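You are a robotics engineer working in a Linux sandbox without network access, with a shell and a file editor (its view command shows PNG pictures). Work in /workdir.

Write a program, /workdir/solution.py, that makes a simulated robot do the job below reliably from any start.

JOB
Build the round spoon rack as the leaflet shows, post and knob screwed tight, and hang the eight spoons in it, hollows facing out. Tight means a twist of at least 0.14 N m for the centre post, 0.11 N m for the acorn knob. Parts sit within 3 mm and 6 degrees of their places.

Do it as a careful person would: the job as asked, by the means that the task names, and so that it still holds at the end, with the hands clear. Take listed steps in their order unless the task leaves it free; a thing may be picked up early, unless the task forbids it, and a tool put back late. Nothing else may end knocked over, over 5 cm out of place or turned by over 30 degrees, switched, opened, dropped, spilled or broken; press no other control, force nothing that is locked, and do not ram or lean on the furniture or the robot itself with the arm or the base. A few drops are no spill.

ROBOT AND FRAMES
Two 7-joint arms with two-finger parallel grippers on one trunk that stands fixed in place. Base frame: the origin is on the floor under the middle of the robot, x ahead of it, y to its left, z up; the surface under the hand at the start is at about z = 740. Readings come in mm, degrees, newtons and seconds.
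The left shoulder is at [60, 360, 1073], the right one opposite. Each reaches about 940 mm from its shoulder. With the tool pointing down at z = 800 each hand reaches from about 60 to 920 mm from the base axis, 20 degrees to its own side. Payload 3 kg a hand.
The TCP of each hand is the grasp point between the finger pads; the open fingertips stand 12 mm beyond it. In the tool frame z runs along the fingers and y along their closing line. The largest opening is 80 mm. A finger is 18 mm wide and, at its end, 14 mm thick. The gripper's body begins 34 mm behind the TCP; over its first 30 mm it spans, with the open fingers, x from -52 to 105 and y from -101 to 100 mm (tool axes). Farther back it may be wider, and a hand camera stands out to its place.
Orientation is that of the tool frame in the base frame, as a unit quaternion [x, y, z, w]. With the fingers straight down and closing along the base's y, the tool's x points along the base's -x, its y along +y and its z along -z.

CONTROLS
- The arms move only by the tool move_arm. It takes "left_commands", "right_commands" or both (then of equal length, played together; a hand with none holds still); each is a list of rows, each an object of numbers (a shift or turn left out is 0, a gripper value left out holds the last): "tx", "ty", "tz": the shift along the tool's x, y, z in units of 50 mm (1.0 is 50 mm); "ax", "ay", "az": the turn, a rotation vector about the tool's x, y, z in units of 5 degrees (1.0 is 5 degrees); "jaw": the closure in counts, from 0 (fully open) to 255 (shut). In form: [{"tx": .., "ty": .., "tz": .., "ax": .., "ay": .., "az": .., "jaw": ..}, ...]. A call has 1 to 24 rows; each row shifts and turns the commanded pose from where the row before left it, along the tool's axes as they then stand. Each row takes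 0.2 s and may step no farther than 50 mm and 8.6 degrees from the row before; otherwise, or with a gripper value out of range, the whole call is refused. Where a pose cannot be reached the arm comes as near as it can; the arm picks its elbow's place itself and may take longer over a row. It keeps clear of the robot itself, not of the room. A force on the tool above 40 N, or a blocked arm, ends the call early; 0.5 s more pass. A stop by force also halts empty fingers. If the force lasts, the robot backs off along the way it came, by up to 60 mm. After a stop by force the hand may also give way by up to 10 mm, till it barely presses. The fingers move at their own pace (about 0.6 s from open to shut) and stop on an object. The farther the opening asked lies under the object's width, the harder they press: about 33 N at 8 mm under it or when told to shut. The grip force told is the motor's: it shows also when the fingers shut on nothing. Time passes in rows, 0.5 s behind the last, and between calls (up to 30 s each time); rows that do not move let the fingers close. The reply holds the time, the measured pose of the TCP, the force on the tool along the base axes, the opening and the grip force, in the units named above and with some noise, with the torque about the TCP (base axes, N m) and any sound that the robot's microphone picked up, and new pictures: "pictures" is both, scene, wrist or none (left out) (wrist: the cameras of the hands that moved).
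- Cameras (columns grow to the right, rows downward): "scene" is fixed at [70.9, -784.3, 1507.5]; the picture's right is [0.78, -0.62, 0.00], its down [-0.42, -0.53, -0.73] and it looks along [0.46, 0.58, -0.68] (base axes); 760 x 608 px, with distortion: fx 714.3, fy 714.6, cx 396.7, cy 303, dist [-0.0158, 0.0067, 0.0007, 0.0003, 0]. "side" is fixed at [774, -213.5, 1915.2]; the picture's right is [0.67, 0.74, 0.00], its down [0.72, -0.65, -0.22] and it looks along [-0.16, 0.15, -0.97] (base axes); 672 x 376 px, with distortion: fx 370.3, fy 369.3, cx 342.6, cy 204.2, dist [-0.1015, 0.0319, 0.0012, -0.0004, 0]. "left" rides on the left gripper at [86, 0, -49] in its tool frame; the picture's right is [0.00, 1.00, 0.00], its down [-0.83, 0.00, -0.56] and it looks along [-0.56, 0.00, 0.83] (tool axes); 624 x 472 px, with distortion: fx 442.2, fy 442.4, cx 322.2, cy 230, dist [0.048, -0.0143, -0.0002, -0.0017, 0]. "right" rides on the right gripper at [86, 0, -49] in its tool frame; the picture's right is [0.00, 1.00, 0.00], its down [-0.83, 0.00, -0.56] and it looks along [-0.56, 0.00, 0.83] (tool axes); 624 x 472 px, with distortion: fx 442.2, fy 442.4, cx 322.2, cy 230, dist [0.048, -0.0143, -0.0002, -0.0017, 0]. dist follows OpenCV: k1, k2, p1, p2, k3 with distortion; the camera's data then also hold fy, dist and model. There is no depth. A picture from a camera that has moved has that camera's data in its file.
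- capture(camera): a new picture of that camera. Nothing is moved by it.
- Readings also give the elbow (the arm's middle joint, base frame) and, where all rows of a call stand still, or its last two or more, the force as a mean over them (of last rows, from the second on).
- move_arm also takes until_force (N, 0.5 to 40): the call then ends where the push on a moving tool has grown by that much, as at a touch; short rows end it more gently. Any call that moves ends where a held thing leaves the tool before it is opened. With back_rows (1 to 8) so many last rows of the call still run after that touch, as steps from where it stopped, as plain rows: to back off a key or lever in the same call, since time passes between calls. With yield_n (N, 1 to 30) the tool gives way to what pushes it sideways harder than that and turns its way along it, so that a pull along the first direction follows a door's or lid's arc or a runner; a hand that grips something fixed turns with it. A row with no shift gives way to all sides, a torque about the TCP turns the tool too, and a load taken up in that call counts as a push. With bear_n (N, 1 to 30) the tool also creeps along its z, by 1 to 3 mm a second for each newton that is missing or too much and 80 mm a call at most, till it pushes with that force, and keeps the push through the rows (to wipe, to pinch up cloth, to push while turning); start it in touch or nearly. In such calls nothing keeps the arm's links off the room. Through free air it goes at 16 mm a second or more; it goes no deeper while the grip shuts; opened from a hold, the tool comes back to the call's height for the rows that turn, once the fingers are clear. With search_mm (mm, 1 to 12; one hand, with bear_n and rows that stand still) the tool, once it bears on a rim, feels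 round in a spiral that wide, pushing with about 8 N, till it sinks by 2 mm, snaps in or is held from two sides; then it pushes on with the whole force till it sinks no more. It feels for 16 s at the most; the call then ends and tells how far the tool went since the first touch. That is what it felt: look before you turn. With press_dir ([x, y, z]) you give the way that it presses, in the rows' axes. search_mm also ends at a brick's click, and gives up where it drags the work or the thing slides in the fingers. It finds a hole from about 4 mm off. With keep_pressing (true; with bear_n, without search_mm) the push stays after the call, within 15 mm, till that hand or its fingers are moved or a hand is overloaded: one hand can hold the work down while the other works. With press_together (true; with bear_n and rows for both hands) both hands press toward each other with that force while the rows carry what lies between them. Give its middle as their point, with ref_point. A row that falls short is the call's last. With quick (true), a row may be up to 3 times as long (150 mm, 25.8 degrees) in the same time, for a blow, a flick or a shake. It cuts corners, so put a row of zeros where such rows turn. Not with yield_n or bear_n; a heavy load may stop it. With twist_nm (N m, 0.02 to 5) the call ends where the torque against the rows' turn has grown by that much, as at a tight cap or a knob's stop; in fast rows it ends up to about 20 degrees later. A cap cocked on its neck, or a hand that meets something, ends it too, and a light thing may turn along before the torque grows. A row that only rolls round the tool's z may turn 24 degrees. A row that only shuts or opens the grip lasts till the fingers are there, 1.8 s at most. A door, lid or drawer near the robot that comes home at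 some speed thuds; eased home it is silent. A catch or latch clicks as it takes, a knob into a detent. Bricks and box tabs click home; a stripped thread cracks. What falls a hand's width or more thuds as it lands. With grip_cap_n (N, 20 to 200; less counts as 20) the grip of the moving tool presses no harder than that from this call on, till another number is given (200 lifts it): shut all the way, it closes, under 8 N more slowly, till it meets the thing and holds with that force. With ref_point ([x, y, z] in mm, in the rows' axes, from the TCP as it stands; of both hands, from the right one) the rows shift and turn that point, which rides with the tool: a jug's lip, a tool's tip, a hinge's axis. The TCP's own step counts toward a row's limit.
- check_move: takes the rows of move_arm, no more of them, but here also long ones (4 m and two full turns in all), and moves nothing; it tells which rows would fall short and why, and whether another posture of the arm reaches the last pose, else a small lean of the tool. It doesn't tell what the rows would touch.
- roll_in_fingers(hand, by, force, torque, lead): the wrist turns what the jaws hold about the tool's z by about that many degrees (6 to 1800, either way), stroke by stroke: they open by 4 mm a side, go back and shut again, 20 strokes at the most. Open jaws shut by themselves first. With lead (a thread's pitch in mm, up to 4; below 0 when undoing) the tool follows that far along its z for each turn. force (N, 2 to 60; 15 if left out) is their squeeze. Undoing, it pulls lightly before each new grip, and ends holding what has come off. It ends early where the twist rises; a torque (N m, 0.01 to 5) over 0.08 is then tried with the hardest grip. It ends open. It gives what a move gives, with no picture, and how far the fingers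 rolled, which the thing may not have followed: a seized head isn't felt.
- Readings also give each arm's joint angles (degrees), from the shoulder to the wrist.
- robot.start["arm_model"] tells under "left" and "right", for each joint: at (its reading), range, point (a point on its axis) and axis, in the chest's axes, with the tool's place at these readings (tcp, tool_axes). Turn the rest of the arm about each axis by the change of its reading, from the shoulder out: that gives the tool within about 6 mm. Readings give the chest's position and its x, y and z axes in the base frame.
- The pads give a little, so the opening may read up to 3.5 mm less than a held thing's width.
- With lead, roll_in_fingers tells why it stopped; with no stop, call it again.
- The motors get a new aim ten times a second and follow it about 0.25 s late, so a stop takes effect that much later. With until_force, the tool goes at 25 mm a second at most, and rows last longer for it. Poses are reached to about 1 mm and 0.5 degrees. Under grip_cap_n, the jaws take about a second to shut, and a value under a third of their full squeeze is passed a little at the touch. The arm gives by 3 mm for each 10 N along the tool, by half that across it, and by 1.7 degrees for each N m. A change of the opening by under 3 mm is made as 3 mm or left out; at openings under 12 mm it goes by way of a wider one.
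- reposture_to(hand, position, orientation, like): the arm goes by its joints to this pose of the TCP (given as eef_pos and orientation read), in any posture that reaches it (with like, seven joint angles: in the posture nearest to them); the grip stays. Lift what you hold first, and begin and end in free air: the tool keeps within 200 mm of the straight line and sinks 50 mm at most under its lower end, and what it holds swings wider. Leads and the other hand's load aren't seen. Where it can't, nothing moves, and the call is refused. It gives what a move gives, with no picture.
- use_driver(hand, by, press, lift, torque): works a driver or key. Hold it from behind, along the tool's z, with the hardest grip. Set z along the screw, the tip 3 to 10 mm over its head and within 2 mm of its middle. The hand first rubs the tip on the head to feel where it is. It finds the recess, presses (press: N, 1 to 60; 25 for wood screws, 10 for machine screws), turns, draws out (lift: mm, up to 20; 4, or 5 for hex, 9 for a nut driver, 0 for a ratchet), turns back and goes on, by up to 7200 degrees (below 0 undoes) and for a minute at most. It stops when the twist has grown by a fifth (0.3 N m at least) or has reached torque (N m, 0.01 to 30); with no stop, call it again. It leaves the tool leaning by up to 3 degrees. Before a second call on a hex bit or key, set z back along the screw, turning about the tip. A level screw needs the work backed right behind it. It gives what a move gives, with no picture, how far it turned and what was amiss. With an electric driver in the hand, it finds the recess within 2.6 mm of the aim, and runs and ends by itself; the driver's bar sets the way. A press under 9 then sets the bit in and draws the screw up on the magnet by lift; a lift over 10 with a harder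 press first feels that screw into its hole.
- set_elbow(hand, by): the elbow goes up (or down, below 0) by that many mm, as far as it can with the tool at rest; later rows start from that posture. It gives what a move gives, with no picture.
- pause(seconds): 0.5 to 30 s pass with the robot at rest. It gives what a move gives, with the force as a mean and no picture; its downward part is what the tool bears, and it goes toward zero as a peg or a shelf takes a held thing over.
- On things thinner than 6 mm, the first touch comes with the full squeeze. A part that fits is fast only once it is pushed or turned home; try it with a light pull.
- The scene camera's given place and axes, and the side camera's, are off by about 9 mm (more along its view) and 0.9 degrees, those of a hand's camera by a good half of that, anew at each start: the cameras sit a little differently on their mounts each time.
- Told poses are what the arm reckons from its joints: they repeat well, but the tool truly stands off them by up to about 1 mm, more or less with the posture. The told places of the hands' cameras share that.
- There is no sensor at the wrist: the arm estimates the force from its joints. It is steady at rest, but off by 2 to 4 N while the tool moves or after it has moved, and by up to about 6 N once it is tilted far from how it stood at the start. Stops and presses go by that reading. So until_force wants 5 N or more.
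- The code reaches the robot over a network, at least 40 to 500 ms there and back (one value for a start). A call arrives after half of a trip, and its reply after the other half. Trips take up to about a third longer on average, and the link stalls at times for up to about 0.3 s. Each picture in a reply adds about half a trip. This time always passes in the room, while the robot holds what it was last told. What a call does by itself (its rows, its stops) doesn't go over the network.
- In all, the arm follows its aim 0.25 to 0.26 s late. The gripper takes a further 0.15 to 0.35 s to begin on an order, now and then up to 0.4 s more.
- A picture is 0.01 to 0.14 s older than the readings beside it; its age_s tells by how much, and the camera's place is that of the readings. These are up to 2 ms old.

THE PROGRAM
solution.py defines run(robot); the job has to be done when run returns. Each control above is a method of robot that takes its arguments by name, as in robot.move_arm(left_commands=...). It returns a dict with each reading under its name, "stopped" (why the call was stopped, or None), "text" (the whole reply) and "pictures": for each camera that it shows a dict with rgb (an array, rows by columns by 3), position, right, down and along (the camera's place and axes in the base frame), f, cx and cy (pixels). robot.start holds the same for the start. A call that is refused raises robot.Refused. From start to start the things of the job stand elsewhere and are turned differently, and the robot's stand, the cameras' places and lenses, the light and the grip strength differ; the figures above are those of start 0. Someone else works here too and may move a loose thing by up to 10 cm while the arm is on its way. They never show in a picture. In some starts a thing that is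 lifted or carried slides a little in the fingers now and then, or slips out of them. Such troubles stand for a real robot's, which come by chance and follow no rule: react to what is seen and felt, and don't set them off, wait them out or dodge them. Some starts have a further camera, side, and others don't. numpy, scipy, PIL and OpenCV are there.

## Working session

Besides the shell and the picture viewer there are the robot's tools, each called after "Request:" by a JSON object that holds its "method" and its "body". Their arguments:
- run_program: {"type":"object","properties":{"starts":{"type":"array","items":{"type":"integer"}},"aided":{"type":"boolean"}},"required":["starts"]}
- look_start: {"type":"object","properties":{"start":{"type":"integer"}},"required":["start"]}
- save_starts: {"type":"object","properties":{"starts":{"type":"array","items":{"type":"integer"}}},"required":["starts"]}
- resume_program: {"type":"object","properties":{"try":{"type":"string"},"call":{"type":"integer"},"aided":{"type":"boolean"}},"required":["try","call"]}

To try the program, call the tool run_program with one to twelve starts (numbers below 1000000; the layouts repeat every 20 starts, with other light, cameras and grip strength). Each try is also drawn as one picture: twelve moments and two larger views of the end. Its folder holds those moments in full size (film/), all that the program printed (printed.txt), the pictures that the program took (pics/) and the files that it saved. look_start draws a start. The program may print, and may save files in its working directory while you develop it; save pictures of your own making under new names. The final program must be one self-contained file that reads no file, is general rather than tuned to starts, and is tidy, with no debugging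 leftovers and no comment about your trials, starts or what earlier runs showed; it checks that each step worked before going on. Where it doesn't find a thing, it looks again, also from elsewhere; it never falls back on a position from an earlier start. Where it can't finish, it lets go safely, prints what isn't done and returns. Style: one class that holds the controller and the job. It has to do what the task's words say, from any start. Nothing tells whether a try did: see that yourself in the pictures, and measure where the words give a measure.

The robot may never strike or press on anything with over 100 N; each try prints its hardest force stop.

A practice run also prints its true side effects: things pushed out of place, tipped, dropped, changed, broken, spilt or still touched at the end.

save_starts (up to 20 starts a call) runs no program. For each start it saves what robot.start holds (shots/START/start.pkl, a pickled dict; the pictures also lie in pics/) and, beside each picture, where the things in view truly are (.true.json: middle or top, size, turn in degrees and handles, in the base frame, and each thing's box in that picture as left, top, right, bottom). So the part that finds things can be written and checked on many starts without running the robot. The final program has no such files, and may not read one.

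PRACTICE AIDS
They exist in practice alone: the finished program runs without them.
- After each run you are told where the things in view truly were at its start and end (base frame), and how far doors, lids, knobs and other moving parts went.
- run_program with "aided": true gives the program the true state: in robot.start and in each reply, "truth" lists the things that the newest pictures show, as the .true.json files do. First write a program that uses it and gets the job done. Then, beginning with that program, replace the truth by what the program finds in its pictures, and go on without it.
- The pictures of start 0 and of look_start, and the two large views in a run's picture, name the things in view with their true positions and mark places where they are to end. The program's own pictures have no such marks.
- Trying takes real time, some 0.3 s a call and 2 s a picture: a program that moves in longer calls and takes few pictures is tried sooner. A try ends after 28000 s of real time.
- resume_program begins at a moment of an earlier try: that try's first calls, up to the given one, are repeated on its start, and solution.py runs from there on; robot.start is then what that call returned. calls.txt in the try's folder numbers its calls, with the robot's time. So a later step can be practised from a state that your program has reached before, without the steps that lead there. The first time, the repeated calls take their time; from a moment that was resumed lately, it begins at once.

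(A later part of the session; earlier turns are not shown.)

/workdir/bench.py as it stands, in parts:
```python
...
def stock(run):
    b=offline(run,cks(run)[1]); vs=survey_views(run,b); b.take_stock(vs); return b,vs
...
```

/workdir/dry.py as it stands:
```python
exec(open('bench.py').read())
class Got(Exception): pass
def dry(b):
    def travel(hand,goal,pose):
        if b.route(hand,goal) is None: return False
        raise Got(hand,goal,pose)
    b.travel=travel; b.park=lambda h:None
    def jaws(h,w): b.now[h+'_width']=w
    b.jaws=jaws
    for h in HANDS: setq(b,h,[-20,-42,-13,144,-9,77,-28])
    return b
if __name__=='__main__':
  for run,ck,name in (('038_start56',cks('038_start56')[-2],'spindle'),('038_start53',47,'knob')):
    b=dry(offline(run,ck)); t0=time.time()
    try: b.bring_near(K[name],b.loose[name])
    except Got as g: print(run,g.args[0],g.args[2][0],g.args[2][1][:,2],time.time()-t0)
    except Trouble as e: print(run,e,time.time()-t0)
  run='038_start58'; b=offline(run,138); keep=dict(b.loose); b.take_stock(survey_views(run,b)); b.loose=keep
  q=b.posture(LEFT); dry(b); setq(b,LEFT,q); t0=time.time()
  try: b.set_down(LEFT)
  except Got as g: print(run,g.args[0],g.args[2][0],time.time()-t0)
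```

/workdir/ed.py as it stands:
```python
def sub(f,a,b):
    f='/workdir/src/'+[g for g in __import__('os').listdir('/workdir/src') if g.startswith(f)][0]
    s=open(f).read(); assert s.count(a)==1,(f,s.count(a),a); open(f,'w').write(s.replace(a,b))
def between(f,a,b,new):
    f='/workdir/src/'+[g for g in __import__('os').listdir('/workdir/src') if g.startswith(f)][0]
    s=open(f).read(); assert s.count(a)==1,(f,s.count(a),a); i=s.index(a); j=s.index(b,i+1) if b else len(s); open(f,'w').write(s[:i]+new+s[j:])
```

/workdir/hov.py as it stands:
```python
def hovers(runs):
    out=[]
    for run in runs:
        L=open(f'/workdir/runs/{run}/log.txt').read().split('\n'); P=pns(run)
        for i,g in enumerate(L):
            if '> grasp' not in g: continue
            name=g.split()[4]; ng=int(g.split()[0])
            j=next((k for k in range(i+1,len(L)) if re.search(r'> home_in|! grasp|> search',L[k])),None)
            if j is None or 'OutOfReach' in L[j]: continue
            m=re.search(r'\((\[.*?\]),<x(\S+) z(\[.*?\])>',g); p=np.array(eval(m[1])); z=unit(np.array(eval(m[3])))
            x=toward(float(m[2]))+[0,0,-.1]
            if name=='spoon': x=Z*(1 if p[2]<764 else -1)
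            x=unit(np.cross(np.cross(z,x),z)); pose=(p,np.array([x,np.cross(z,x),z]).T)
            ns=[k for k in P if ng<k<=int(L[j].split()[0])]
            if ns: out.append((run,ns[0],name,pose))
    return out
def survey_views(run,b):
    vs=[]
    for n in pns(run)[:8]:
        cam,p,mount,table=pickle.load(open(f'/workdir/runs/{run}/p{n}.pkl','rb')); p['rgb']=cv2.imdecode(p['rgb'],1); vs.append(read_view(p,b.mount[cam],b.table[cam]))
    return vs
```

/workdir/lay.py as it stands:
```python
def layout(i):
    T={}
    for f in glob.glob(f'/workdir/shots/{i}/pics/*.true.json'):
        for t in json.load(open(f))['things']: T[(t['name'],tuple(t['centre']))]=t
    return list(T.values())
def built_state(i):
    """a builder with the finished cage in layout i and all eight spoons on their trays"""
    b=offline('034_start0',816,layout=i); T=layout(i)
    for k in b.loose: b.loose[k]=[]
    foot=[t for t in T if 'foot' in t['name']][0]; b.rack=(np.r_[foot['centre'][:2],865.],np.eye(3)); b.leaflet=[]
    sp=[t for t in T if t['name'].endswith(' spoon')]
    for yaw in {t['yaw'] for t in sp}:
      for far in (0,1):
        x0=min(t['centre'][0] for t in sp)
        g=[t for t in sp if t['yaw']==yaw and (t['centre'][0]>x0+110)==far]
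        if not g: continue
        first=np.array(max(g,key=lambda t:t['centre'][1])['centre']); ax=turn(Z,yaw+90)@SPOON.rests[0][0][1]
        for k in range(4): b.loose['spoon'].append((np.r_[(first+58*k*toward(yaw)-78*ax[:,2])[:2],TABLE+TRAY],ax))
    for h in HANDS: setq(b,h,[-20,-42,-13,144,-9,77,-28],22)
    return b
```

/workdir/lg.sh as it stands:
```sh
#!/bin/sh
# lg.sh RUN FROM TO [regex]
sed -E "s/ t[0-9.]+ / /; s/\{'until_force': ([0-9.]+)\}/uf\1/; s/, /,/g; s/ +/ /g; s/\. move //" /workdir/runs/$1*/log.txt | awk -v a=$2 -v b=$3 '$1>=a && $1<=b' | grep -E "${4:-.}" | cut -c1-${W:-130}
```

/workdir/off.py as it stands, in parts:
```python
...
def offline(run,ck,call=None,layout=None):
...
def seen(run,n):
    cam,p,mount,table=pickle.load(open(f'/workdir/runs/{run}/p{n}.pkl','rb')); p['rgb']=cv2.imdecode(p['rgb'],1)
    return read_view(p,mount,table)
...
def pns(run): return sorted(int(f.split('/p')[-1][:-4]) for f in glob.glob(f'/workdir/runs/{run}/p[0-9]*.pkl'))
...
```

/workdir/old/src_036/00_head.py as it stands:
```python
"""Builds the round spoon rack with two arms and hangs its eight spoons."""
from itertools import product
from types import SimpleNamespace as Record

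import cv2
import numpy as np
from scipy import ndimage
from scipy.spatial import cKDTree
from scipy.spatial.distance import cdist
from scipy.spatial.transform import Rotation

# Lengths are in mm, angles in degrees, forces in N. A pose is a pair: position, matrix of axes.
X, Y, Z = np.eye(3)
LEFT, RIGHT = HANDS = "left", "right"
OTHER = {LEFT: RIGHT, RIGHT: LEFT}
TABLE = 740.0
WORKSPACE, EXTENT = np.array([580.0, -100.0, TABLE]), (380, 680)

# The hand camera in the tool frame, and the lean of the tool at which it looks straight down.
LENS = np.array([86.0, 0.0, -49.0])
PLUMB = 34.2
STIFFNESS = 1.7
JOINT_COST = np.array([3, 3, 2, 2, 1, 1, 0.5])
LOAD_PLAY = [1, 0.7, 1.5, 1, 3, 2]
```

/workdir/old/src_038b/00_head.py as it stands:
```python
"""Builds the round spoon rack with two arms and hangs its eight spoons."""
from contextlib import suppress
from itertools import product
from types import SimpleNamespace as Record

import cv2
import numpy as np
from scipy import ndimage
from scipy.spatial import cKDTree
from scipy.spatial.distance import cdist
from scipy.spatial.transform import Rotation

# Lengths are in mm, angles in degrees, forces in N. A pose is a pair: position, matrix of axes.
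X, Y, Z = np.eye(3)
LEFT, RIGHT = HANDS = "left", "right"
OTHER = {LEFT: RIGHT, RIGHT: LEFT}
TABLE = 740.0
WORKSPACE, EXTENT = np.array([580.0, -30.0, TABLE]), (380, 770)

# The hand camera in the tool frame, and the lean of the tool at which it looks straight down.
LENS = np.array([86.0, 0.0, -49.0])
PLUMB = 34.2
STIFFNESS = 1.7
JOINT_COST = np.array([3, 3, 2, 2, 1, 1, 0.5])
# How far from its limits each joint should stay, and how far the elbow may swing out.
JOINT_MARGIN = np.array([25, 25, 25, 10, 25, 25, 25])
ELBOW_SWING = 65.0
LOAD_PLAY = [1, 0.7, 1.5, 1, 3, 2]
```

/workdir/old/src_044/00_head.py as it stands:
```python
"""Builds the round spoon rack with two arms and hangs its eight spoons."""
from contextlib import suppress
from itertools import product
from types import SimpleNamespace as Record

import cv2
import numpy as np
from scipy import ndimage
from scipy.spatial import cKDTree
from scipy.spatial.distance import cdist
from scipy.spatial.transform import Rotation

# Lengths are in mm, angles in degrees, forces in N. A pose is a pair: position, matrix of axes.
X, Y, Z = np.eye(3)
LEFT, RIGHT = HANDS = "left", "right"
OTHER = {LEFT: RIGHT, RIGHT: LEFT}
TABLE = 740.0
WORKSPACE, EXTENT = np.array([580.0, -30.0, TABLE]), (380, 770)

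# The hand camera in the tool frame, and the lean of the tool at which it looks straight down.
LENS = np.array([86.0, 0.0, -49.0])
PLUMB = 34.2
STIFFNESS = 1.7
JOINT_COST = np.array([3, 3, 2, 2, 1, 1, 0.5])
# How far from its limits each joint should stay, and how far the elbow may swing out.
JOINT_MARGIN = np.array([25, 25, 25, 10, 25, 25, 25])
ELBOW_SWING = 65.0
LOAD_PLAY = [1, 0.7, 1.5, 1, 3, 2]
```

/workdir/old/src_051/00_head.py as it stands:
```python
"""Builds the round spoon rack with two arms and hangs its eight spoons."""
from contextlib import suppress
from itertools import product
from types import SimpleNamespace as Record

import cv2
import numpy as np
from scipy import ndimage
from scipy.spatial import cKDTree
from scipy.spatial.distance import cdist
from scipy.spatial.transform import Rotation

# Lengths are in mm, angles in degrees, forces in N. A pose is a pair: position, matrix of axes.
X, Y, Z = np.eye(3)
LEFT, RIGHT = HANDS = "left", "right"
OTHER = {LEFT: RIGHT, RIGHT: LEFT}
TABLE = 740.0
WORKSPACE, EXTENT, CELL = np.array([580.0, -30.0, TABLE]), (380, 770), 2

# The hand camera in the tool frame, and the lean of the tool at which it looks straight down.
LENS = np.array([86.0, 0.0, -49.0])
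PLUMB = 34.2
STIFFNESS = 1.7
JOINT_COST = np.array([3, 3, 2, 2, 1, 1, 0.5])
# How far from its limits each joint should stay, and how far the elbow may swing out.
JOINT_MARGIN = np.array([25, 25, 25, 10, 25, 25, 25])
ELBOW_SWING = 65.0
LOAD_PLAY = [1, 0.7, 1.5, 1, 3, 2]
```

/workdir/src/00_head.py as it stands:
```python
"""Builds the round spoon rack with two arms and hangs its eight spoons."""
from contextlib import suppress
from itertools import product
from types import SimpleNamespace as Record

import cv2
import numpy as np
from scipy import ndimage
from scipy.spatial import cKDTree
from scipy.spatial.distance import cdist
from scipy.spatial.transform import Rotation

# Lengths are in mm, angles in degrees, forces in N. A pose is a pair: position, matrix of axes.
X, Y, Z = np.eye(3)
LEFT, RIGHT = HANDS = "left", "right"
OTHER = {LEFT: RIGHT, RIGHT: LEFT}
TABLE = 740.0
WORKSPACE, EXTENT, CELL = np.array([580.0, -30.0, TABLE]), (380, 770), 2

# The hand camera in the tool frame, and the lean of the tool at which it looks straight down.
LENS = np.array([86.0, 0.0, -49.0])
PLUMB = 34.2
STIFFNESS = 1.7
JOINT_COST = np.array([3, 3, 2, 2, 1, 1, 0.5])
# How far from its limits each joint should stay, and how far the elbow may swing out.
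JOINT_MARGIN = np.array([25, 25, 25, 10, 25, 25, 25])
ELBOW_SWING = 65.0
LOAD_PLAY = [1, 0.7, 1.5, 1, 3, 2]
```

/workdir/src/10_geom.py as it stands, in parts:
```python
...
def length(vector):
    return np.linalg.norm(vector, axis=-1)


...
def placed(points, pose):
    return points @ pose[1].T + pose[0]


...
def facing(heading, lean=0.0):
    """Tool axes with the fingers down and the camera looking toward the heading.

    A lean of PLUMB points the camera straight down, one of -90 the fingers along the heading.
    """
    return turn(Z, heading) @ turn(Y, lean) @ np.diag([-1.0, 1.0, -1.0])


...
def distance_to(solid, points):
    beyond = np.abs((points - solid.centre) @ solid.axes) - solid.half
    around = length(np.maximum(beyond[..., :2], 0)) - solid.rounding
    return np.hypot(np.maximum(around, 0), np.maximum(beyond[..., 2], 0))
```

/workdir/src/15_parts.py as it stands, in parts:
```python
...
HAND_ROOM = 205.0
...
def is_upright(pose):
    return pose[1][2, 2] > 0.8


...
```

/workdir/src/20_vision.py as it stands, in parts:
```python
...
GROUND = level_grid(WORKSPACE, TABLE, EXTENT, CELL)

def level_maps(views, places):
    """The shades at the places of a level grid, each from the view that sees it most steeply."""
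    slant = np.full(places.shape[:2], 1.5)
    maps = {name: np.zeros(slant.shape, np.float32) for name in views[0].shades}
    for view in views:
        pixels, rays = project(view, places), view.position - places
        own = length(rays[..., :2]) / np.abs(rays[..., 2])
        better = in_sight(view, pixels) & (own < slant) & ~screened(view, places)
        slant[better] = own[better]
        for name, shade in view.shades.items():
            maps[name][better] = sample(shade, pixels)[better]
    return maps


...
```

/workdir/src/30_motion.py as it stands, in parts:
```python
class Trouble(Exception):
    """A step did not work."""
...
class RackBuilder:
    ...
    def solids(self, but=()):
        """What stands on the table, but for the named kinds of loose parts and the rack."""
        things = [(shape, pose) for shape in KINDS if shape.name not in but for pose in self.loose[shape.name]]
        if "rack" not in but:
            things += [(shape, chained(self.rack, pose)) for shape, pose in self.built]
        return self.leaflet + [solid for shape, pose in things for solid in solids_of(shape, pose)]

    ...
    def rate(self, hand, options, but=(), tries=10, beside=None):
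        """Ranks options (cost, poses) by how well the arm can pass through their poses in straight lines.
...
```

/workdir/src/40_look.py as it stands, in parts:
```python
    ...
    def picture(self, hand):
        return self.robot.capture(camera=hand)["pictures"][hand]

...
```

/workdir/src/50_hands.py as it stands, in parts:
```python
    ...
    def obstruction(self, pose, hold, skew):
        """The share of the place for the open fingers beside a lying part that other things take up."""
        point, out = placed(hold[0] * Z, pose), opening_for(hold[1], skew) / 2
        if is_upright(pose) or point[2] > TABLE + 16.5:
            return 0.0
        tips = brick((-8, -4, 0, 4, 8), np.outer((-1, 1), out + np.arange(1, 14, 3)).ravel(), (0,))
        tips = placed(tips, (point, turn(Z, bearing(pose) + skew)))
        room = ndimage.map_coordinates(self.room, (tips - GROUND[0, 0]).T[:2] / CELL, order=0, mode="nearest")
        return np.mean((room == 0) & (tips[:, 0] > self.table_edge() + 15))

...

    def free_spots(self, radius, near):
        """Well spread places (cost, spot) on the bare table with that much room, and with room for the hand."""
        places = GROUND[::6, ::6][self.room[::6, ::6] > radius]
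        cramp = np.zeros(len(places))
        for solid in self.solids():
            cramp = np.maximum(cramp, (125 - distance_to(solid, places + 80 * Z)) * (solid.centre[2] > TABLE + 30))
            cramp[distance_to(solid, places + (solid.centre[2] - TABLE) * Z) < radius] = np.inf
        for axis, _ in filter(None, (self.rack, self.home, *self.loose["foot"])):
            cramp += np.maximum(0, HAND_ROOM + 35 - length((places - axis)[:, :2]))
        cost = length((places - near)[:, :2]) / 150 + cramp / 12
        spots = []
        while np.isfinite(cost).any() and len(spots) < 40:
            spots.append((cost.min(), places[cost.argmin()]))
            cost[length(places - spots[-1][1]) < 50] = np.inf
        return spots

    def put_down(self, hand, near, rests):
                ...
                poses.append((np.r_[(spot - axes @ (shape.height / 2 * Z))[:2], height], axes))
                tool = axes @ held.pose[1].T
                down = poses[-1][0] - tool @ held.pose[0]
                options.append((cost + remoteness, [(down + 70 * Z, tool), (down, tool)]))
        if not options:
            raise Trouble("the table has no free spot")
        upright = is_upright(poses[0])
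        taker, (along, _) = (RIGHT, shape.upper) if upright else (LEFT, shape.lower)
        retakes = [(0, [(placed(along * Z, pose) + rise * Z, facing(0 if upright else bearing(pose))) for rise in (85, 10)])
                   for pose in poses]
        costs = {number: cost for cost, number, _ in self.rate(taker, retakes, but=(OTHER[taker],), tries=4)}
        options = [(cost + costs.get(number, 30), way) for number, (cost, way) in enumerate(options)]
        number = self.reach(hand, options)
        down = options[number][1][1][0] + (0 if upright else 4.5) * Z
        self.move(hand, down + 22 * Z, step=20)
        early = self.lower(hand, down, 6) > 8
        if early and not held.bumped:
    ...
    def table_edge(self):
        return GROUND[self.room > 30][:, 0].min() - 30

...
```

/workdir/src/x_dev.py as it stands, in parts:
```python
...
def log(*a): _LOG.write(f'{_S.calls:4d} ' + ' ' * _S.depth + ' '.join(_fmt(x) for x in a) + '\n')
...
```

```bash
cd /workdir && cp t2.py spots.py; cat > t2.py <<'E'
exec(open('dry.py').read().split("if __name__")[0])
ims=[]
for run in ('048_start125','038_start54','048_start124','038_start59'):
  L=open(f'runs/{run}/log.txt').read().split('\n')
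  b=dry(offline(run,[int(l.split()[0]) for l in L if 'attempt mount_spindle' in l][4]))
  if b.room is None: b.room=stock(run)[0].room
  G=GROUND[::20,::20]; pl=G.reshape(-1,3); pl=pl[(pl[:,0]>230)&(pl[:,0]<850)&(abs(pl[:,1])<450)]
  im=cv2.cvtColor(np.uint8(np.clip(b.room*4,0,255)),8); im[b.room>55,0]=0
  for s in b.solids(): im[(distance_to(s,GROUND+(s.centre[2]-TABLE)*Z)==0)]=(200,90,60)
  for h,col,r in ((LEFT,(0,0,255),7),(RIGHT,(0,160,0),3)):
    opts=[(0,[(p+z*Z,facing(hd)) for z in (95,18)]) for p in pl for hd in (-90,-30,30)]
    for c,n,q in b.rate(h,opts,but=(OTHER[h],),tries=4):
        p=(pl[n//3]-GROUND[0,0])[:2]/CELL; cv2.circle(im,(int(p[1]),int(p[0])),r,col,2)
  ims.append(im[::-1,::-1][:,60:700])
cv2.imwrite('v/a.png',np.vstack([np.hstack(ims[:2]),np.hstack(ims[2:])]))
E
python3 t2.py
```

```text
(no output)
```

View /workdir/v/a.png

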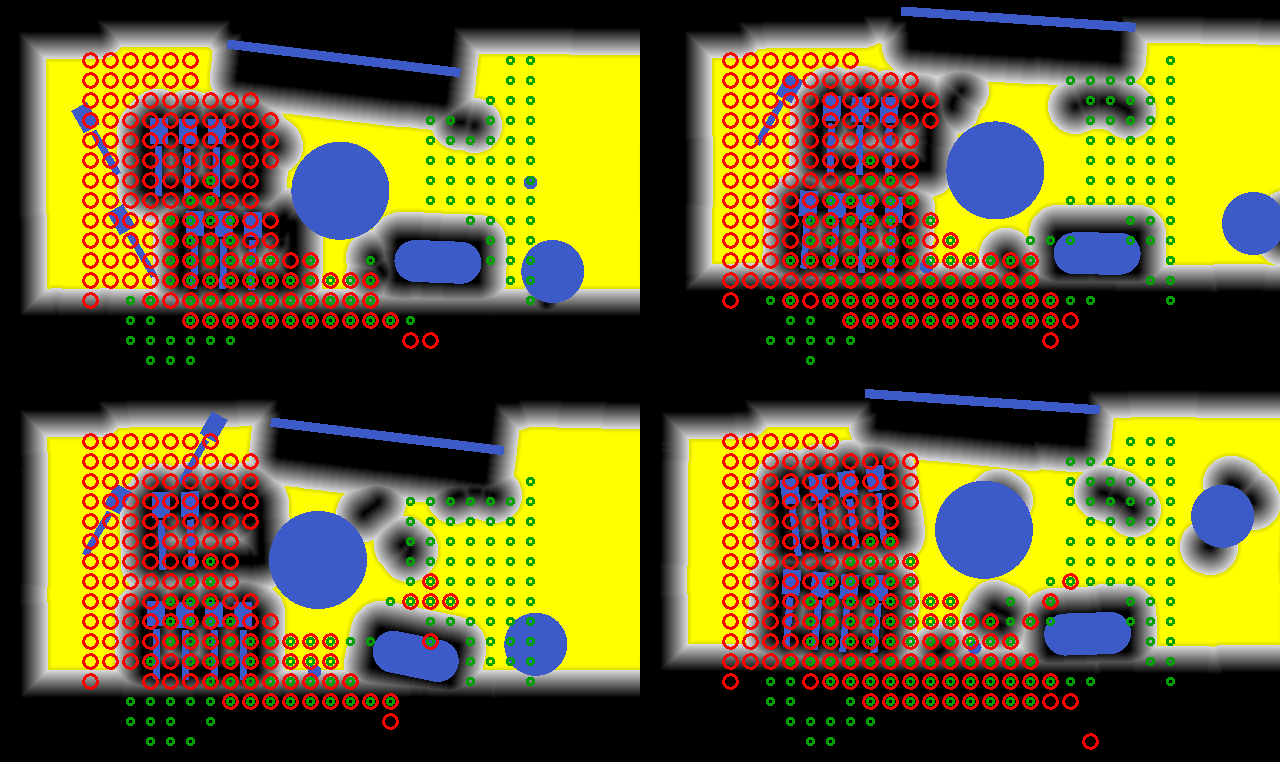

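```bash
cd /workdir && cat > t.py <<'E'
exec(open('ed.py').read())
sub('50','''        room = ndimage.map_coordinates(self.room, (tips - GROUND[0, 0]).T[:2] / CELL, order=0, mode="nearest")
        return np.mean((room == 0) & (tips[:, 0] > self.table_edge() + 15))''','''        return np.mean((on_ground(self.room, tips) == 0) & (tips[:, 0] > self.table_edge() + 15))''')
sub('20','''def level_maps(views''','''def on_ground(chart, points):
    return ndimage.map_coordinates(chart, (points - GROUND[0, 0]).T[:2] / CELL, order=0, mode="nearest")


def level_maps(views''')
between('50','    def free_spots(','''        retakes = [''','''    def room_at(self, points):
        """How far the bare table extends around each of the points."""
        return np.min([on_ground(self.room, points)] +
                      [distance_to(solid, points * [1, 1, 0] + solid.centre[2] * Z) for solid in self.solids()], 0)

    def free_spots(self, radius, near, hands):
        """Well spread places (cost, spot) on the bare table with that much room, and with room for the hands."""
        places = GROUND[::6, ::6].reshape(-1, 3)
        places = places[self.room_at(places) > radius]
        cramp = np.zeros(len(places))
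        for solid in self.solids():
            cramp = np.maximum(cramp, (125 - distance_to(solid, places + 80 * Z)) * (solid.centre[2] > TABLE + 30))
        for axis, _ in filter(None, (self.rack, self.home, *self.loose["foot"])):
            cramp += np.maximum(0, HAND_ROOM + 35 - length((places - axis)[:, :2]))
        for hand in hands:
            cramp += np.maximum(0, length((places - self.arm[hand].point[1])[:, :2]) - EASY_REACH)
        cost = length((places - near)[:, :2]) / 150 + cramp / 12
        spots = []
        while np.isfinite(cost).any() and len(spots) < 50:
            spots.append((cost.min(), places[cost.argmin()]))
            cost[length(places - spots[-1][1]) < 40] = np.inf
        return spots

    def put_down(self, hand, near, rests):
        """Lays the held part in one of the ways (cost, height, axes) on a free spot where it can be taken up again.

        A part that touches down early at two spots has turned in the fingers; it is let go where it touches.
        """
        held, upright = self.held[hand], is_upright(rests[0][1:])
        shape = held.shape
        taker, (along, _) = (RIGHT, shape.upper) if upright else (LEFT, shape.lower)
        options, poses = [], []
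        for (remoteness, spot), (cost, height, axes) in product(
                self.free_spots(max(shape.radius + 15, 48), near, {hand, taker}), rests):
            pose = np.r_[(spot - axes @ (shape.height / 2 * Z))[:2], height], axes
            if (room := self.room_at(placed(np.outer((0, 0.25, 0.75, 1), shape.height * Z), pose)).min()) > 20:
                tool = axes @ held.pose[1].T
                down = pose[0] - tool @ held.pose[0]
                poses.append(pose)
                options.append((cost + remoteness + 40 / room, [(down + 70 * Z, tool), (down, tool)]))
        if not options:
            raise Trouble("the table has no free spot")
''')
sub('00','ELBOW_SWING = 65.0\n','ELBOW_SWING = 65.0\n# How far over the table from its shoulder a hand gets with ease.\nEASY_REACH = 720.0\n')
E
python3 t.py; grep -n "LOAD_PLAY" src/00_head.py; (python3 spots.py 0 & python3 spots.py 1; wait) | sort -n
```

```text
30:LOAD_PLAY = [1, 0.7, 1.5, 1, 3, 2]
1 038_start61 [469. -18. 865.] [('ok', [409.0, -227.0]), ('ok', [449.0, -216.0])]
2 038_start62 [479. -93. 865.] [('ok', [335.0, 57.0]), ('ok', [464.0, 274.0])]
3 048_start123 [ 655. -109.  865.] [('ok', [462.0, 64.0]), ('ok', [408.0, 25.0])]
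4 048_start124 [609. -13. 865.] [('ok', [493.0, -203.0]), ('ok', [360.0, -29.0])]
5 048_start125 [585. -60. 865.] [('ok', [378.0, -44.0]), ('NO LEFT', [497.0, -352.0], [])]
6 038_start66 [ 552. -174.  865.] [('ok', [459.0, 49.0]), ('ok', [374.0, 16.0])]
7 038_start67 [560.  37. 865.] [('ok', [351.0, 109.0]), ('ok', [317.0, -144.0])]
8 048_start128 [624. -42. 865.] [('ok', [359.0, -109.0]), ('ok', [362.0, -140.0])]
9 038_start69 [ 563. -202.  865.] [('ok', [347.0, -85.0]), ('ok', [314.0, -32.0])]
10 048_start130 [628. -19. 865.] [('ok', [371.0, 57.0]), ('ok', [384.0, -137.0])]
11 051_start131 [682. -19. 865.] [('ok', [419.0, 45.0]), ('ok', [479.0, 84.0])]
14 038_start54 [621. -89. 865.] [('ok', [402.0, -20.0]), ('NO LEFT', [545.0, -264.0], [])]
15 038_start55 [ 583. -194.  865.] [('ok', [450.0, -8.0]), ('ok', [362.0, -56.0])]
17 038_start57 [498. -86. 865.] [('ok', [363.0, 85.0]), ('NO LEFT', [353.0, -352.0], [])]
18 048_start138 [627.  63. 865.] [('ok', [359.0, 93.0]), ('ok', [431.0, 72.0])]
19 038_start59 [665. -67. 865.] [('ok', [414.0, 64.0]), ('ok', [434.0, 64.0])]
```

```bash
cd /workdir && W=150 ./lg.sh 051_start143 543 9999 'DROP|left the tool|! mount|! hang|! put_rack|> carry_rack|> put_rack|> put_down|hung' | uniq -f1 | head -50; grep -n "force above\|N on\|overload" runs/051_start132/log.txt | head; W=220 ./lg.sh 051_start132 0 9999 'STOP' | grep -v "as much as" | head
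```

```text
 546 > carry_rack ((3.27,[552.0,32.0,740.0]),(3.50,[536.0,48.0,740.0]),(4.37,[584.0,16.0,740.0]),(5.17,[584.0,0.0,740.0]),(5.41,[536.0,-16.0,740.0]),(
 553 ! mount_spindle Trouble the rack is not where it was
 553 > put_rack_back
 553 > carry_rack ((0,[659.0,-122.3,865.0]))
 579 > carry_rack ((3.31,[552.0,32.0,740.0]),(3.54,[536.0,48.0,740.0]),(4.43,[584.0,16.0,740.0]),(5.23,[584.0,0.0,740.0]),(5.40,[536.0,-16.0,740.0]),(
 604 ! mount_spindle Trouble the spindle is not where it was
 604 > put_rack_back
 604 > carry_rack ((0,[650.7,-130.6,865.0]))
 640 > carry_rack ((3.27,[744.0,-304.0,740.0]),(3.56,[712.0,-336.0,740.0]),(3.64,[728.0,-336.0,740.0]),(3.75,[696.0,-352.0,740.0]),(3.82,[728.0,-304.0
 667 > put_down left [480.0,60.0,740.0] ((1.50,746.50,<x-120.0 z[-28.6,-49.6,0.0]>),(1.00,746.50,<x-90.0 z[0.0,-57.3,0.0]>),(0.50,746.50,<x-60.0 z[28.
 670 DROP spindle left travel (526.10,54.10,823.20)
 670 ! mount_spindle Trouble the spindle slipped out of the left hand
 671 > put_rack_back
 671 > carry_rack ((0,[650.7,-131.5,865.0]))
 680 r [744.2,-304.7,985.2] F[-1.3,0.7,-2.0] Tz-0.01 w0.0 q[1,29,5,91,-2,60,-24] STOP stopped in row 9 (right hand): the held thing left the tool; the
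 691 ! put_rack_back Trouble the wheel is not to be seen on its foot
 691 > put_rack_back
 753 ! mount_spindle Trouble the rack is not where it was
 881 ! mount_crown Trouble the crown is not where it was
1070 hung 0.63 ([-1.0,1.1,-0.2],<x0.2 z[0.4,0.0,57.3]>)
1110 hung 0.66 ([-3.0,-2.1,-4.2],<x-1.8 z[-0.5,0.4,57.3]>)
1124 DROP spoon left lift (689.70,161.00,831.50)
1124 ! hang_spoon Trouble the spoon slipped out of the left hand
1186 hung 0.77 ([0.1,0.1,-0.3],<x-0.1 z[-0.1,0.0,57.3]>)
1225 hung 0.77 ([-0.7,0.6,-0.3],<x-1.7 z[0.4,-0.1,57.3]>)
1253 . repo r [673.6,11.1,1013.0] F[0.6,-2.5,-0.3] Tz0.13 w0.0 q[1,48,49,69,-35,83,-170] STOP stopped (right hand): the held thing left the tool; the 
1253 ! hang_spoon Trouble the spoon slipped out of the right hand
1321 hung 0.72 ([-0.4,0.5,-0.5],<x0.4 z[0.2,-0.0,57.3]>)
1475 ! hang_spoon Trouble the spoon does not go into its place
2158 r [762.9,-390.2,1027.0] F[-1.4,0.8,-0.5] Tz-0.07 w24.1 q[-8,28,7,86,-2,63,-99] STOP stopped in row 2 (right hand): the held thing left the tool; 
2158 ! hang_spoon Trouble the spoon slipped out of the right hand
2308 hung 0.26 ([35.6,2.2,2.1],<x0.8 z[-18.6,-0.2,54.2]>)
2308 ! hang_spoon Trouble the spoon does not hang in its slot
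 401 . repo r [442.4,-42.4,955.8] F[-0.4,1.1,-0.9] Tz0.22 w0.0 q[34,1,6,136,0,43,-4] STOP stopped (right hand): the held thing left the tool; the commanded pose is now the measured one ['heard: thud']
 980 r [577.2,59.3,1002.1] F[-1.7,1.2,-2.4] Tz0.15 w12.2 q[36,23,3,97,-1,59,56] STOP stopped in row 4 (right hand): the force on the tool passed its limit at 80 N (the readings are from after the 
```

```bash
cd /workdir && W=130 ./lg.sh 051_start143 546 565;  W=130 ./lg.sh 051_start143 671 700 | head -50
```

```text
 546 r [330.0,-560.0,1149.8] F[0.8,0.6,-1.0] Tz0.03 w41.8 q[-20,-42,-13,144,-9,78,-28] 
 546 ! grasp OutOfReach the right hand finds no way to [ 617. -224. 754.]
 546 > grasp left spindle ([599.7,-230.1,746.5],<x19.8 z[53.9,19.5,0.0]>) (38,13) -42
 546 ! grasp OutOfReach the spindle cannot be gripped there
 546 > grasp right spindle ([599.7,-230.1,746.5],<x19.8 z[53.9,19.5,0.0]>) (38,13) -42
 546 ! grasp OutOfReach the spindle cannot be gripped there
 546 > grasp left spindle ([599.7,-230.1,746.5],<x19.8 z[53.9,19.5,0.0]>) (58,13) 22
 546 ! grasp OutOfReach the spindle cannot be gripped there
 546 > grasp right spindle ([599.7,-230.1,746.5],<x19.8 z[53.9,19.5,0.0]>) (58,13) 22
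 546 ! grasp OutOfReach the spindle cannot be gripped there
 546 < bring_near = False
 546 > set_rack_aside [635.5,-217.2,746.5]
 546 > carry_rack ((3.27,[552.0,32.0,740.0]),(3.50,[536.0,48.0,740.0]),(4.37,[584.0,16.0,740.0]),(5.17,[584.0,0.0,740.0]),(5.41,[5
 547 r [330.0,-560.0,1149.8] F[0.9,0.5,-1.0] Tz0.04 w41.8 q[-20,-42,-13,144,-9,78,-28] 
 548 . repo r [555.8,-421.2,1116.9] F[0.1,0.4,-1.1] Tz0.01 w41.8 q[-4,-10,-2,123,-5,67,-33] 
 549 . repo r [658.8,-123.2,985.3] F[0.9,1.0,-1.0] Tz-0.05 w41.8 q[15,21,7,103,-3,56,-37] 
 549 > check_rack
 551 r [658.7,-122.1,1034.1] F[-0.2,1.7,-0.5] Tz-0.14 w41.8 q[15,19,7,99,-2,62,-37] 
 551 > find_rack
 552 . repo r [680.8,-159.6,1025.7] F[-0.2,-0.1,1.2] Tz-0.11 w41.8 q[8,28,1,88,32,80,59] 
 553 < find_rack = view553
 553 ! check_rack Trouble the rack is not where it was
 553 ! carry_rack Trouble the rack is not where it was
 553 ! set_rack_aside Trouble the rack is not where it was
 553 ! draw_out Trouble the rack is not where it was
 553 ! fetch Trouble the rack is not where it was
 553 ! mount_spindle Trouble the rack is not where it was
 553 > back_off
 553 < attempt = False
 553 wall 1256 cpu 109 {'reposture_to': 322,'capture': 75,'move_arm': 612}
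 553 > attempt put_rack_back
 553 > put_rack_back
 553 > carry_rack ((0,[659.0,-122.3,865.0]))
 554 r [680.8,-159.6,1025.8] F[-0.1,-0.5,0.9] Tz0.01 w41.8 q[8,28,1,88,32,80,59] 
 555 . repo r [659.2,-139.2,1006.6] F[-0.1,1.3,-0.8] Tz0.04 w41.8 q[11,23,6,96,13,69,13] 
 556 . repo r [656.9,-85.7,983.1] F[0.2,0.5,-1.2] Tz0.17 w41.8 q[17,24,9,99,-4,57,-33] 
 556 > check_rack
 557 < check_rack = view557
 557 > grip_screw post
 558 r [655.9,-85.9,933.6] F[0.1,0.1,-0.6] Tz0.26 w41.8 q[17,27,9,102,-5,51,-32] 
 559 r [656.9,-86.2,933.8] F[2.5,1.2,-1.6] Tz0.28 w25.2 q[17,27,9,102,-5,51,-32] 
 560 r [656.2,-86.0,985.4] F[-0.2,0.6,-10.6] Tz-0.09 w25.2 q[16,23,9,100,-4,57,-33] 
 561 r [658.5,-122.7,985.6] F[-1.9,0.2,-8.4] Tz-0.28 w25.2 q[14,21,9,103,-4,56,-36] uf10 
 562 r [661.4,-121.6,943.5] F[-0.6,-1.2,-10.7] Tz0.05 w25.2 q[14,25,9,104,-4,51,-36] uf18 STOP stopped in row 12 (right hand): the
 563 r [661.1,-122.0,945.1] F[0.6,-0.1,-1.3] Tz0.06 w42.2 q[14,25,9,104,-4,51,-36] 
 564 r [661.0,-122.0,1005.1] F[0.8,1.1,-0.5] Tz0.0 w42.2 q[13,20,9,101,-3,58,-36] 
 564 > find_rack
 565 . repo r [683.0,-159.2,1026.1] F[-0.8,0.3,0.6] Tz-0.08 w42.2 q[9,28,0,87,32,80,59] 
 671 l [526.1,54.1,823.2] F[0.1,1.4,-0.9] Tz-0.15 w12.0 q[31,25,2,125,-2,30,-45] 
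 671 < attempt = False
 671 wall 1556 cpu 123 {'reposture_to': 390,'capture': 85,'move_arm': 812}
 671 > attempt put_rack_back
 671 > put_rack_back
 671 > carry_rack ((0,[650.7,-131.5,865.0]))
 672 . repo l [542.0,369.6,1029.5] F[0.3,1.5,-0.8] Tz-0.19 w12.0 q[5,-8,-5,135,-5,54,-36] 
 673 . repo l [329.4,560.1,1149.7] F[0.1,1.4,-0.3] Tz-0.23 w12.0 q[-21,-42,-12,144,-8,77,-28] 
 674 r [330.6,-559.9,1150.4] F[-0.6,1.2,-0.5] Tz-0.14 w42.0 q[-20,-42,-13,144,-9,77,-28] 
 675 . repo r [562.9,-500.0,1129.2] F[0.0,1.8,1.5] Tz0.04 w42.0 q[-9,-7,-5,118,-5,68,-26] 
 676 . repo r [742.9,-304.5,983.4] F[1.4,-0.3,0.8] Tz0.13 w42.0 q[1,29,5,91,-3,60,-24] 
 676 > check_rack
 677 < check_rack = view677
 677 > grip_screw post
 678 r [744.2,-305.4,934.1] F[1.4,2.0,0.7] Tz0.15 w42.0 q[1,32,4,93,-3,55,-24] 
 679 r [743.8,-304.3,934.2] F[-0.4,1.8,0.3] Tz0.25 w25.2 q[1,32,4,93,-3,55,-24] 
 680 r [744.2,-304.7,985.2] F[-1.3,0.7,-2.0] Tz-0.01 w0.0 q[1,29,5,91,-2,60,-24] STOP stopped in row 9 (right hand): the held thin
 681 r [654.9,-139.5,985.0] F[0.2,0.5,0.6] Tz0.0 w0.0 q[12,20,9,105,-4,56,-7] uf10 
 682 r [651.4,-132.1,984.9] F[-0.7,-0.7,1.1] Tz0.17 w0.0 q[12,20,10,105,-4,55,-6] uf10 
 683 r [651.1,-131.9,931.1] F[-1.7,0.9,0.6] Tz0.27 w0.0 q[13,24,9,108,-5,49,-6] uf18 
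 684 r [651.0,-131.9,931.0] F[-1.7,1.0,0.4] Tz0.26 w42.0 q[13,24,9,108,-5,49,-6] 
 685 r [650.8,-132.5,991.4] F[0.6,0.6,-0.6] Tz0.03 w42.0 q[12,19,10,105,-4,56,-7] 
 685 > find_rack
 686 . repo r [688.5,-153.5,1026.9] F[-0.6,1.1,1.3] Tz-0.01 w42.0 q[8,42,5,63,19,101,42] 
 688 . repo r [634.1,-146.2,1178.3] F[0.8,1.0,0.1] Tz0.06 w42.0 q[18,28,8,61,-10,112,-17] 
 690 . repo r [684.1,-160.5,1176.8] F[-0.1,0.9,-0.5] Tz-0.07 w42.0 q[7,40,3,45,26,116,57] 
 691 ! find_rack Trouble the wheel is not to be seen on its foot
 691 ! carry_rack Trouble the wheel is not to be seen on its foot
 691 ! put_rack_back Trouble the wheel is not to be seen on its foot
 691 > back_off
 691 < attempt = False
 691 wall 1603 cpu 124 {'reposture_to': 405,'capture': 88,'move_arm': 839}
 691 > attempt put_rack_back
 691 > put_rack_back
 691 < attempt = True
 691 wall 1603 cpu 124 {'reposture_to': 405,'capture': 88,'move_arm': 839}
 691 > attempt mount_spindle
 691 > mount_spindle
 691 > clear_wheel
 692 . repo r [571.7,-431.4,1231.6] F[0.6,0.1,1.1] Tz0.23 w42.0 q[-4,-1,-7,95,9,96,15] 
 693 . repo r [329.9,-560.4,1149.7] F[-0.9,0.9,-0.6] Tz0.17 w42.0 q[-20,-42,-13,144,-9,77,-28] 
 694 . repo l [463.3,350.7,1141.1] F[-0.9,0.5,-0.9] Tz-0.17 w12.0 q[-5,-5,6,112,1,107,1] 
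 696 . repo l [709.1,350.9,1142.4] F[-1.4,1.1,-0.9] Tz-0.11 w12.0 q[-2,41,5,46,-3,116,2] 
 698 . repo l [626.6,50.4,1124.1] F[0.4,2.7,-0.4] Tz-0.12 w12.0 q[23,23,6,78,2,88,28] 
 700 . repo l [463.4,49.9,1141.6] F[-0.2,1.5,-0.7] Tz0.04 w12.0 q[22,10,9,94,16,105,32] 
```

```bash
cd /workdir && W=130 ./lg.sh 051_start132 968 984; ls runs/051_start143/ | grep -v pkl; ls runs/051_start143/film
```

```text
 968 . repo l [538.3,199.3,915.3] F[1.1,-0.8,-2.2] Tz-0.13 w11.7 q[-14,44,13,99,48,109,-147] 
 968 < present = -130
 969 . repo r [602.3,-287.5,1158.1] F[-0.8,-1.9,0.2] Tz0.13 w33.0 q[8,-3,2,109,-9,74,-12] 
 970 . repo r [533.6,193.4,1023.0] F[0.7,-0.5,-0.5] Tz0.24 w33.0 q[39,36,14,74,-9,71,4] 
 971 r [533.2,193.6,993.6] F[-1.0,-1.3,-1.0] Tz0.09 w33.0 q[39,38,14,77,-9,67,4] 
 971 > home_in right [0.0,0.0,0.0] [533.5,193.6,963.5] <x-130.0 z[0.1,0.1,-57.3]> (10,0)
 972 r [533.2,194.0,973.6] F[-0.6,-0.5,0.4] Tz0.13 w33.0 q[39,38,14,78,-10,65,4] uf14 
 973 r [533.8,193.2,963.6] F[-0.3,-1.9,1.5] Tz0.11 w33.0 q[39,39,14,78,-10,64,4] uf14 
 973 < home_in = [533.4,193.5,963.5]
 973 > close_on right spindle ([533.5,193.7,897.5],<x-130.3 z[-0.1,-0.1,57.3]>) 66.00 13
 974 r [533.5,193.4,963.8] F[-0.7,-1.5,2.4] Tz0.09 w11.7 q[39,39,14,78,-10,64,4] 
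 975 l [538.5,199.2,915.2] F[0.5,-1.4,-2.4] Tz-0.13 w33.7 q[-14,44,13,99,48,109,-147] 
 976 l [595.2,268.7,914.9] F[0.6,-3.2,-2.6] Tz-0.17 w33.7 q[-18,54,12,81,45,118,-142] 
 977 . repo l [330.1,560.0,1150.0] F[2.6,-1.6,0.4] Tz0.0 w33.7 q[-20,-42,-13,144,-9,77,-28] 
 977 > come_over ((9.00,([573.8,57.0,867.0],<x-83.6 z[0.0,0.0,57.3]>),-196.07),(8.25,([573.8,57.0,867.0],<x-83.6 z[0.0,0.0,57.3]>)
 978 . repo r [551.5,92.0,1047.8] F[0.7,-0.4,0.0] Tz0.16 w11.7 q[38,22,6,92,-3,66,44] 
 979 . repo r [573.5,56.6,1019.0] F[-0.3,-1.4,-1.5] Tz0.17 w11.7 q[36,22,3,96,-1,62,56] 
 979 < come_over = 12
 979 > fit_in ([-19.1,-46.2,2.0],<x0.0 z[0.0,0.0,57.3]>) -16.07 10.00 20
 980 r [577.2,59.3,1002.1] F[-1.7,1.2,-2.4] Tz0.15 w12.2 q[36,23,3,97,-1,59,56] STOP stopped in row 4 (right hand): the force on t
 980 > check_rack
 981 < check_rack = view981
 981 > see_load right view981
 981 < see_load = {pose=([564.9,64.4,946.0],<x163.8 z[11.7,-3.8,56.0]>) marks=0 outline=0.86 worth=0.86}
 981 > insert ([573.9,56.6,867.0],<x-83.7 z[0.0,0.0,57.3]>) -16.07 10.00 20 [0.0,0.0,0.0]
 981 > home_in right [13.6,0.6,56.0] [573.9,56.6,877.0] <x163.5 z[12.3,-3.1,-55.9]> (11,7,3)
 982 r [576.3,59.7,994.0] F[-1.5,-2.5,-1.2] Tz0.02 w12.2 q[38,22,2,101,-6,53,59] uf14 STOP stopped in row 6 (right hand): the forc
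 982 ! home_in Trouble the right hand met something on its way down
 982 ! insert Trouble the right hand met something on its way down
 982 ! fit_in Trouble the right hand met something on its way down
 982 ! mount_spindle Trouble the right hand met something on its way down
 982 > back_off
 982 < attempt = False
 982 wall 2358 cpu 314 {'reposture_to': 981,'capture': 170,'move_arm': 731}
 982 > attempt <lambda>
 982 > set_down right
 982 > put_down right [438.0,-100.0,740.0] ((0,742.00,<x44.5 z[-32.3,-32.9,34.0]>),(0,742.00,<x89.5 z[0.5,-46.1,34.0]>),(0,742.00,
 983 . repo r [406.7,23.8,883.2] F[1.0,-0.2,0.0] Tz0.15 w12.1 q[28,17,13,128,37,49,47] ['heard: thud']
 984 . repo r [403.4,-56.4,845.8] F[-0.6,-3.3,2.4] Tz0.0 w12.1 q[19,17,11,136,48,52,36] 
calls.txt
film
film.png
log.txt
pics
printed.txt
solution.py
00_0s.png
01_88s.png
02_160s.png
03_313s.png
04_614s.png
05_934s.png
06_1152s.png
07_1575s.png
08_2158s.png
09_2792s.png
10_3096s.png
11_3482s.png
```

```bash
cd /workdir && W=130 ./lg.sh 051_start143 1321 1420 'twist|turn_rack|> fit_in|< insert|see_load =|> grasp' | head -40; W=130 ./lg.sh 051_start132 0 980 '> fit_in|spindle 0|! mount|DROP|> straighten' | tail -42; cat > t2.py <<'E'
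exec(open('bench.py').read())
ims=[]
for run,n in (('051_start143',1321),('051_start143',1400),('051_start143',2308),('051_start132',981)):
    n=min(pns(run),key=lambda m:abs(m-n)); print(n)
    v=seen(run,n); ims.append(v.picture['rgb'])
cv2.imwrite('v/a.png',np.vstack([np.hstack(ims[:2]),np.hstack(ims[2:])])[...,::-1])
E
python3 t2.py
```

```text
1321 > turn_rack 150.00
1330 twist -0.99 223.96
1332 twist 15.00 238.96
1334 twist 14.71 253.67
1336 twist 15.36 269.03
1338 twist 15.14 284.17
1340 twist 15.07 299.24
1342 twist 15.03 314.27
1344 twist 14.89 329.16
1346 twist 15.12 344.28
1348 twist 15.18 359.47
1350 twist 14.68 374.15
1353 > grasp left spoon ([751.1,-10.7,742.7],<x-101.3 z[11.2,56.1,2.7]>)
1356 > grasp left spoon ([626.9,281.6,757.5],<x147.4 z[57.2,-3.8,0.0]>)
1371 < see_load = {pose=([588.7,198.6,842.8],<x50.0 z[0.3,0.3,57.3]>) marks=2 outline=0.87 worth=1.07}
1385 > fit_in ([-0.0,-82.0,-80.0],<x-90.0 z[0.0,0.0,57.3]>) 0 92.00 8
1387 < see_load = {pose=([758.7,-383.6,895.2],<x-79.8 z[0.5,1.2,57.3]>) marks=4 outline=0.79 worth=1.19}
1393 < insert = 90.85
1396 < see_load = {pose=([760.0,-385.5,895.2],<x-82.1 z[-0.1,0.0,57.3]>) marks=4 outline=0.87 worth=1.27}
1402 < insert = 91.65
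1405 < see_load = {pose=([760.0,-385.2,893.2],<x-80.1 z[-0.0,0.3,57.3]>) marks=4 outline=0.75 worth=1.15}
1411 < insert = 90.47
1414 < see_load = {pose=([759.6,-385.3,894.3],<x-81.4 z[0.3,0.3,57.3]>) marks=4 outline=0.71 worth=1.11}
1420 < insert = 90.28
 268 > fit_in ([46.2,19.1,2.0],<x0.0 z[0.0,0.0,57.3]>) 119.06 10.00 20
 293 > fit_in ([19.1,46.2,2.0],<x0.0 z[0.0,0.0,57.3]>) 164.05 10.00 20
 318 DROP spindle right travel (567.80,32.30,1046.30)
 318 ! mount_spindle Trouble the spindle slipped out of the right hand
 351 ! mount_spindle Trouble the spindle is not where it was
 365 > fit_in ([-19.1,46.2,2.0],<x0.0 z[0.0,0.0,57.3]>) -152.97 10.00 20
 401 ! mount_spindle Trouble the spindle slipped out of the right hand
 446 DROP spindle right travel (474.70,-22.50,970.80)
 446 ! mount_spindle Trouble the spindle slipped out of the right hand
 491 > fit_in ([-46.2,19.1,2.0],<x0.0 z[0.0,0.0,57.3]>) -153.27 10.00 20
 520 > fit_in ([-46.2,-19.1,2.0],<x0.0 z[0.0,0.0,57.3]>) -18.22 10.00 20
 550 DROP spindle right lift (483.60,-6.20,826.20)
 550 ! mount_spindle Trouble the spindle slipped out of the right hand
 588 ! mount_spindle Trouble the spindle is not where it was
 639 DROP spindle right travel (588.60,40.70,1022.30)
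 639 ! mount_spindle Trouble the spindle slipped out of the right hand
 685 DROP spindle right lift (477.30,-10.70,826.10)
 685 ! mount_spindle Trouble the spindle slipped out of the right hand
 746 DROP spindle right travel (536.10,77.80,1017.50)
 746 ! mount_spindle Trouble the spindle slipped out of the right hand
 810 ! mount_spindle Trouble the spindle is not where it was
 846 ! mount_spindle Trouble the spindle is not where it was
 884 ! mount_spindle Trouble the spindle is not where it was
 922 DROP spindle left travel (540.60,-185.10,881.00)
 922 ! mount_spindle Trouble the spindle slipped out of the left hand
 979 > fit_in ([-19.1,-46.2,2.0],<x0.0 z[0.0,0.0,57.3]>) -16.07 10.00 20
1321
1396
2308
981
```

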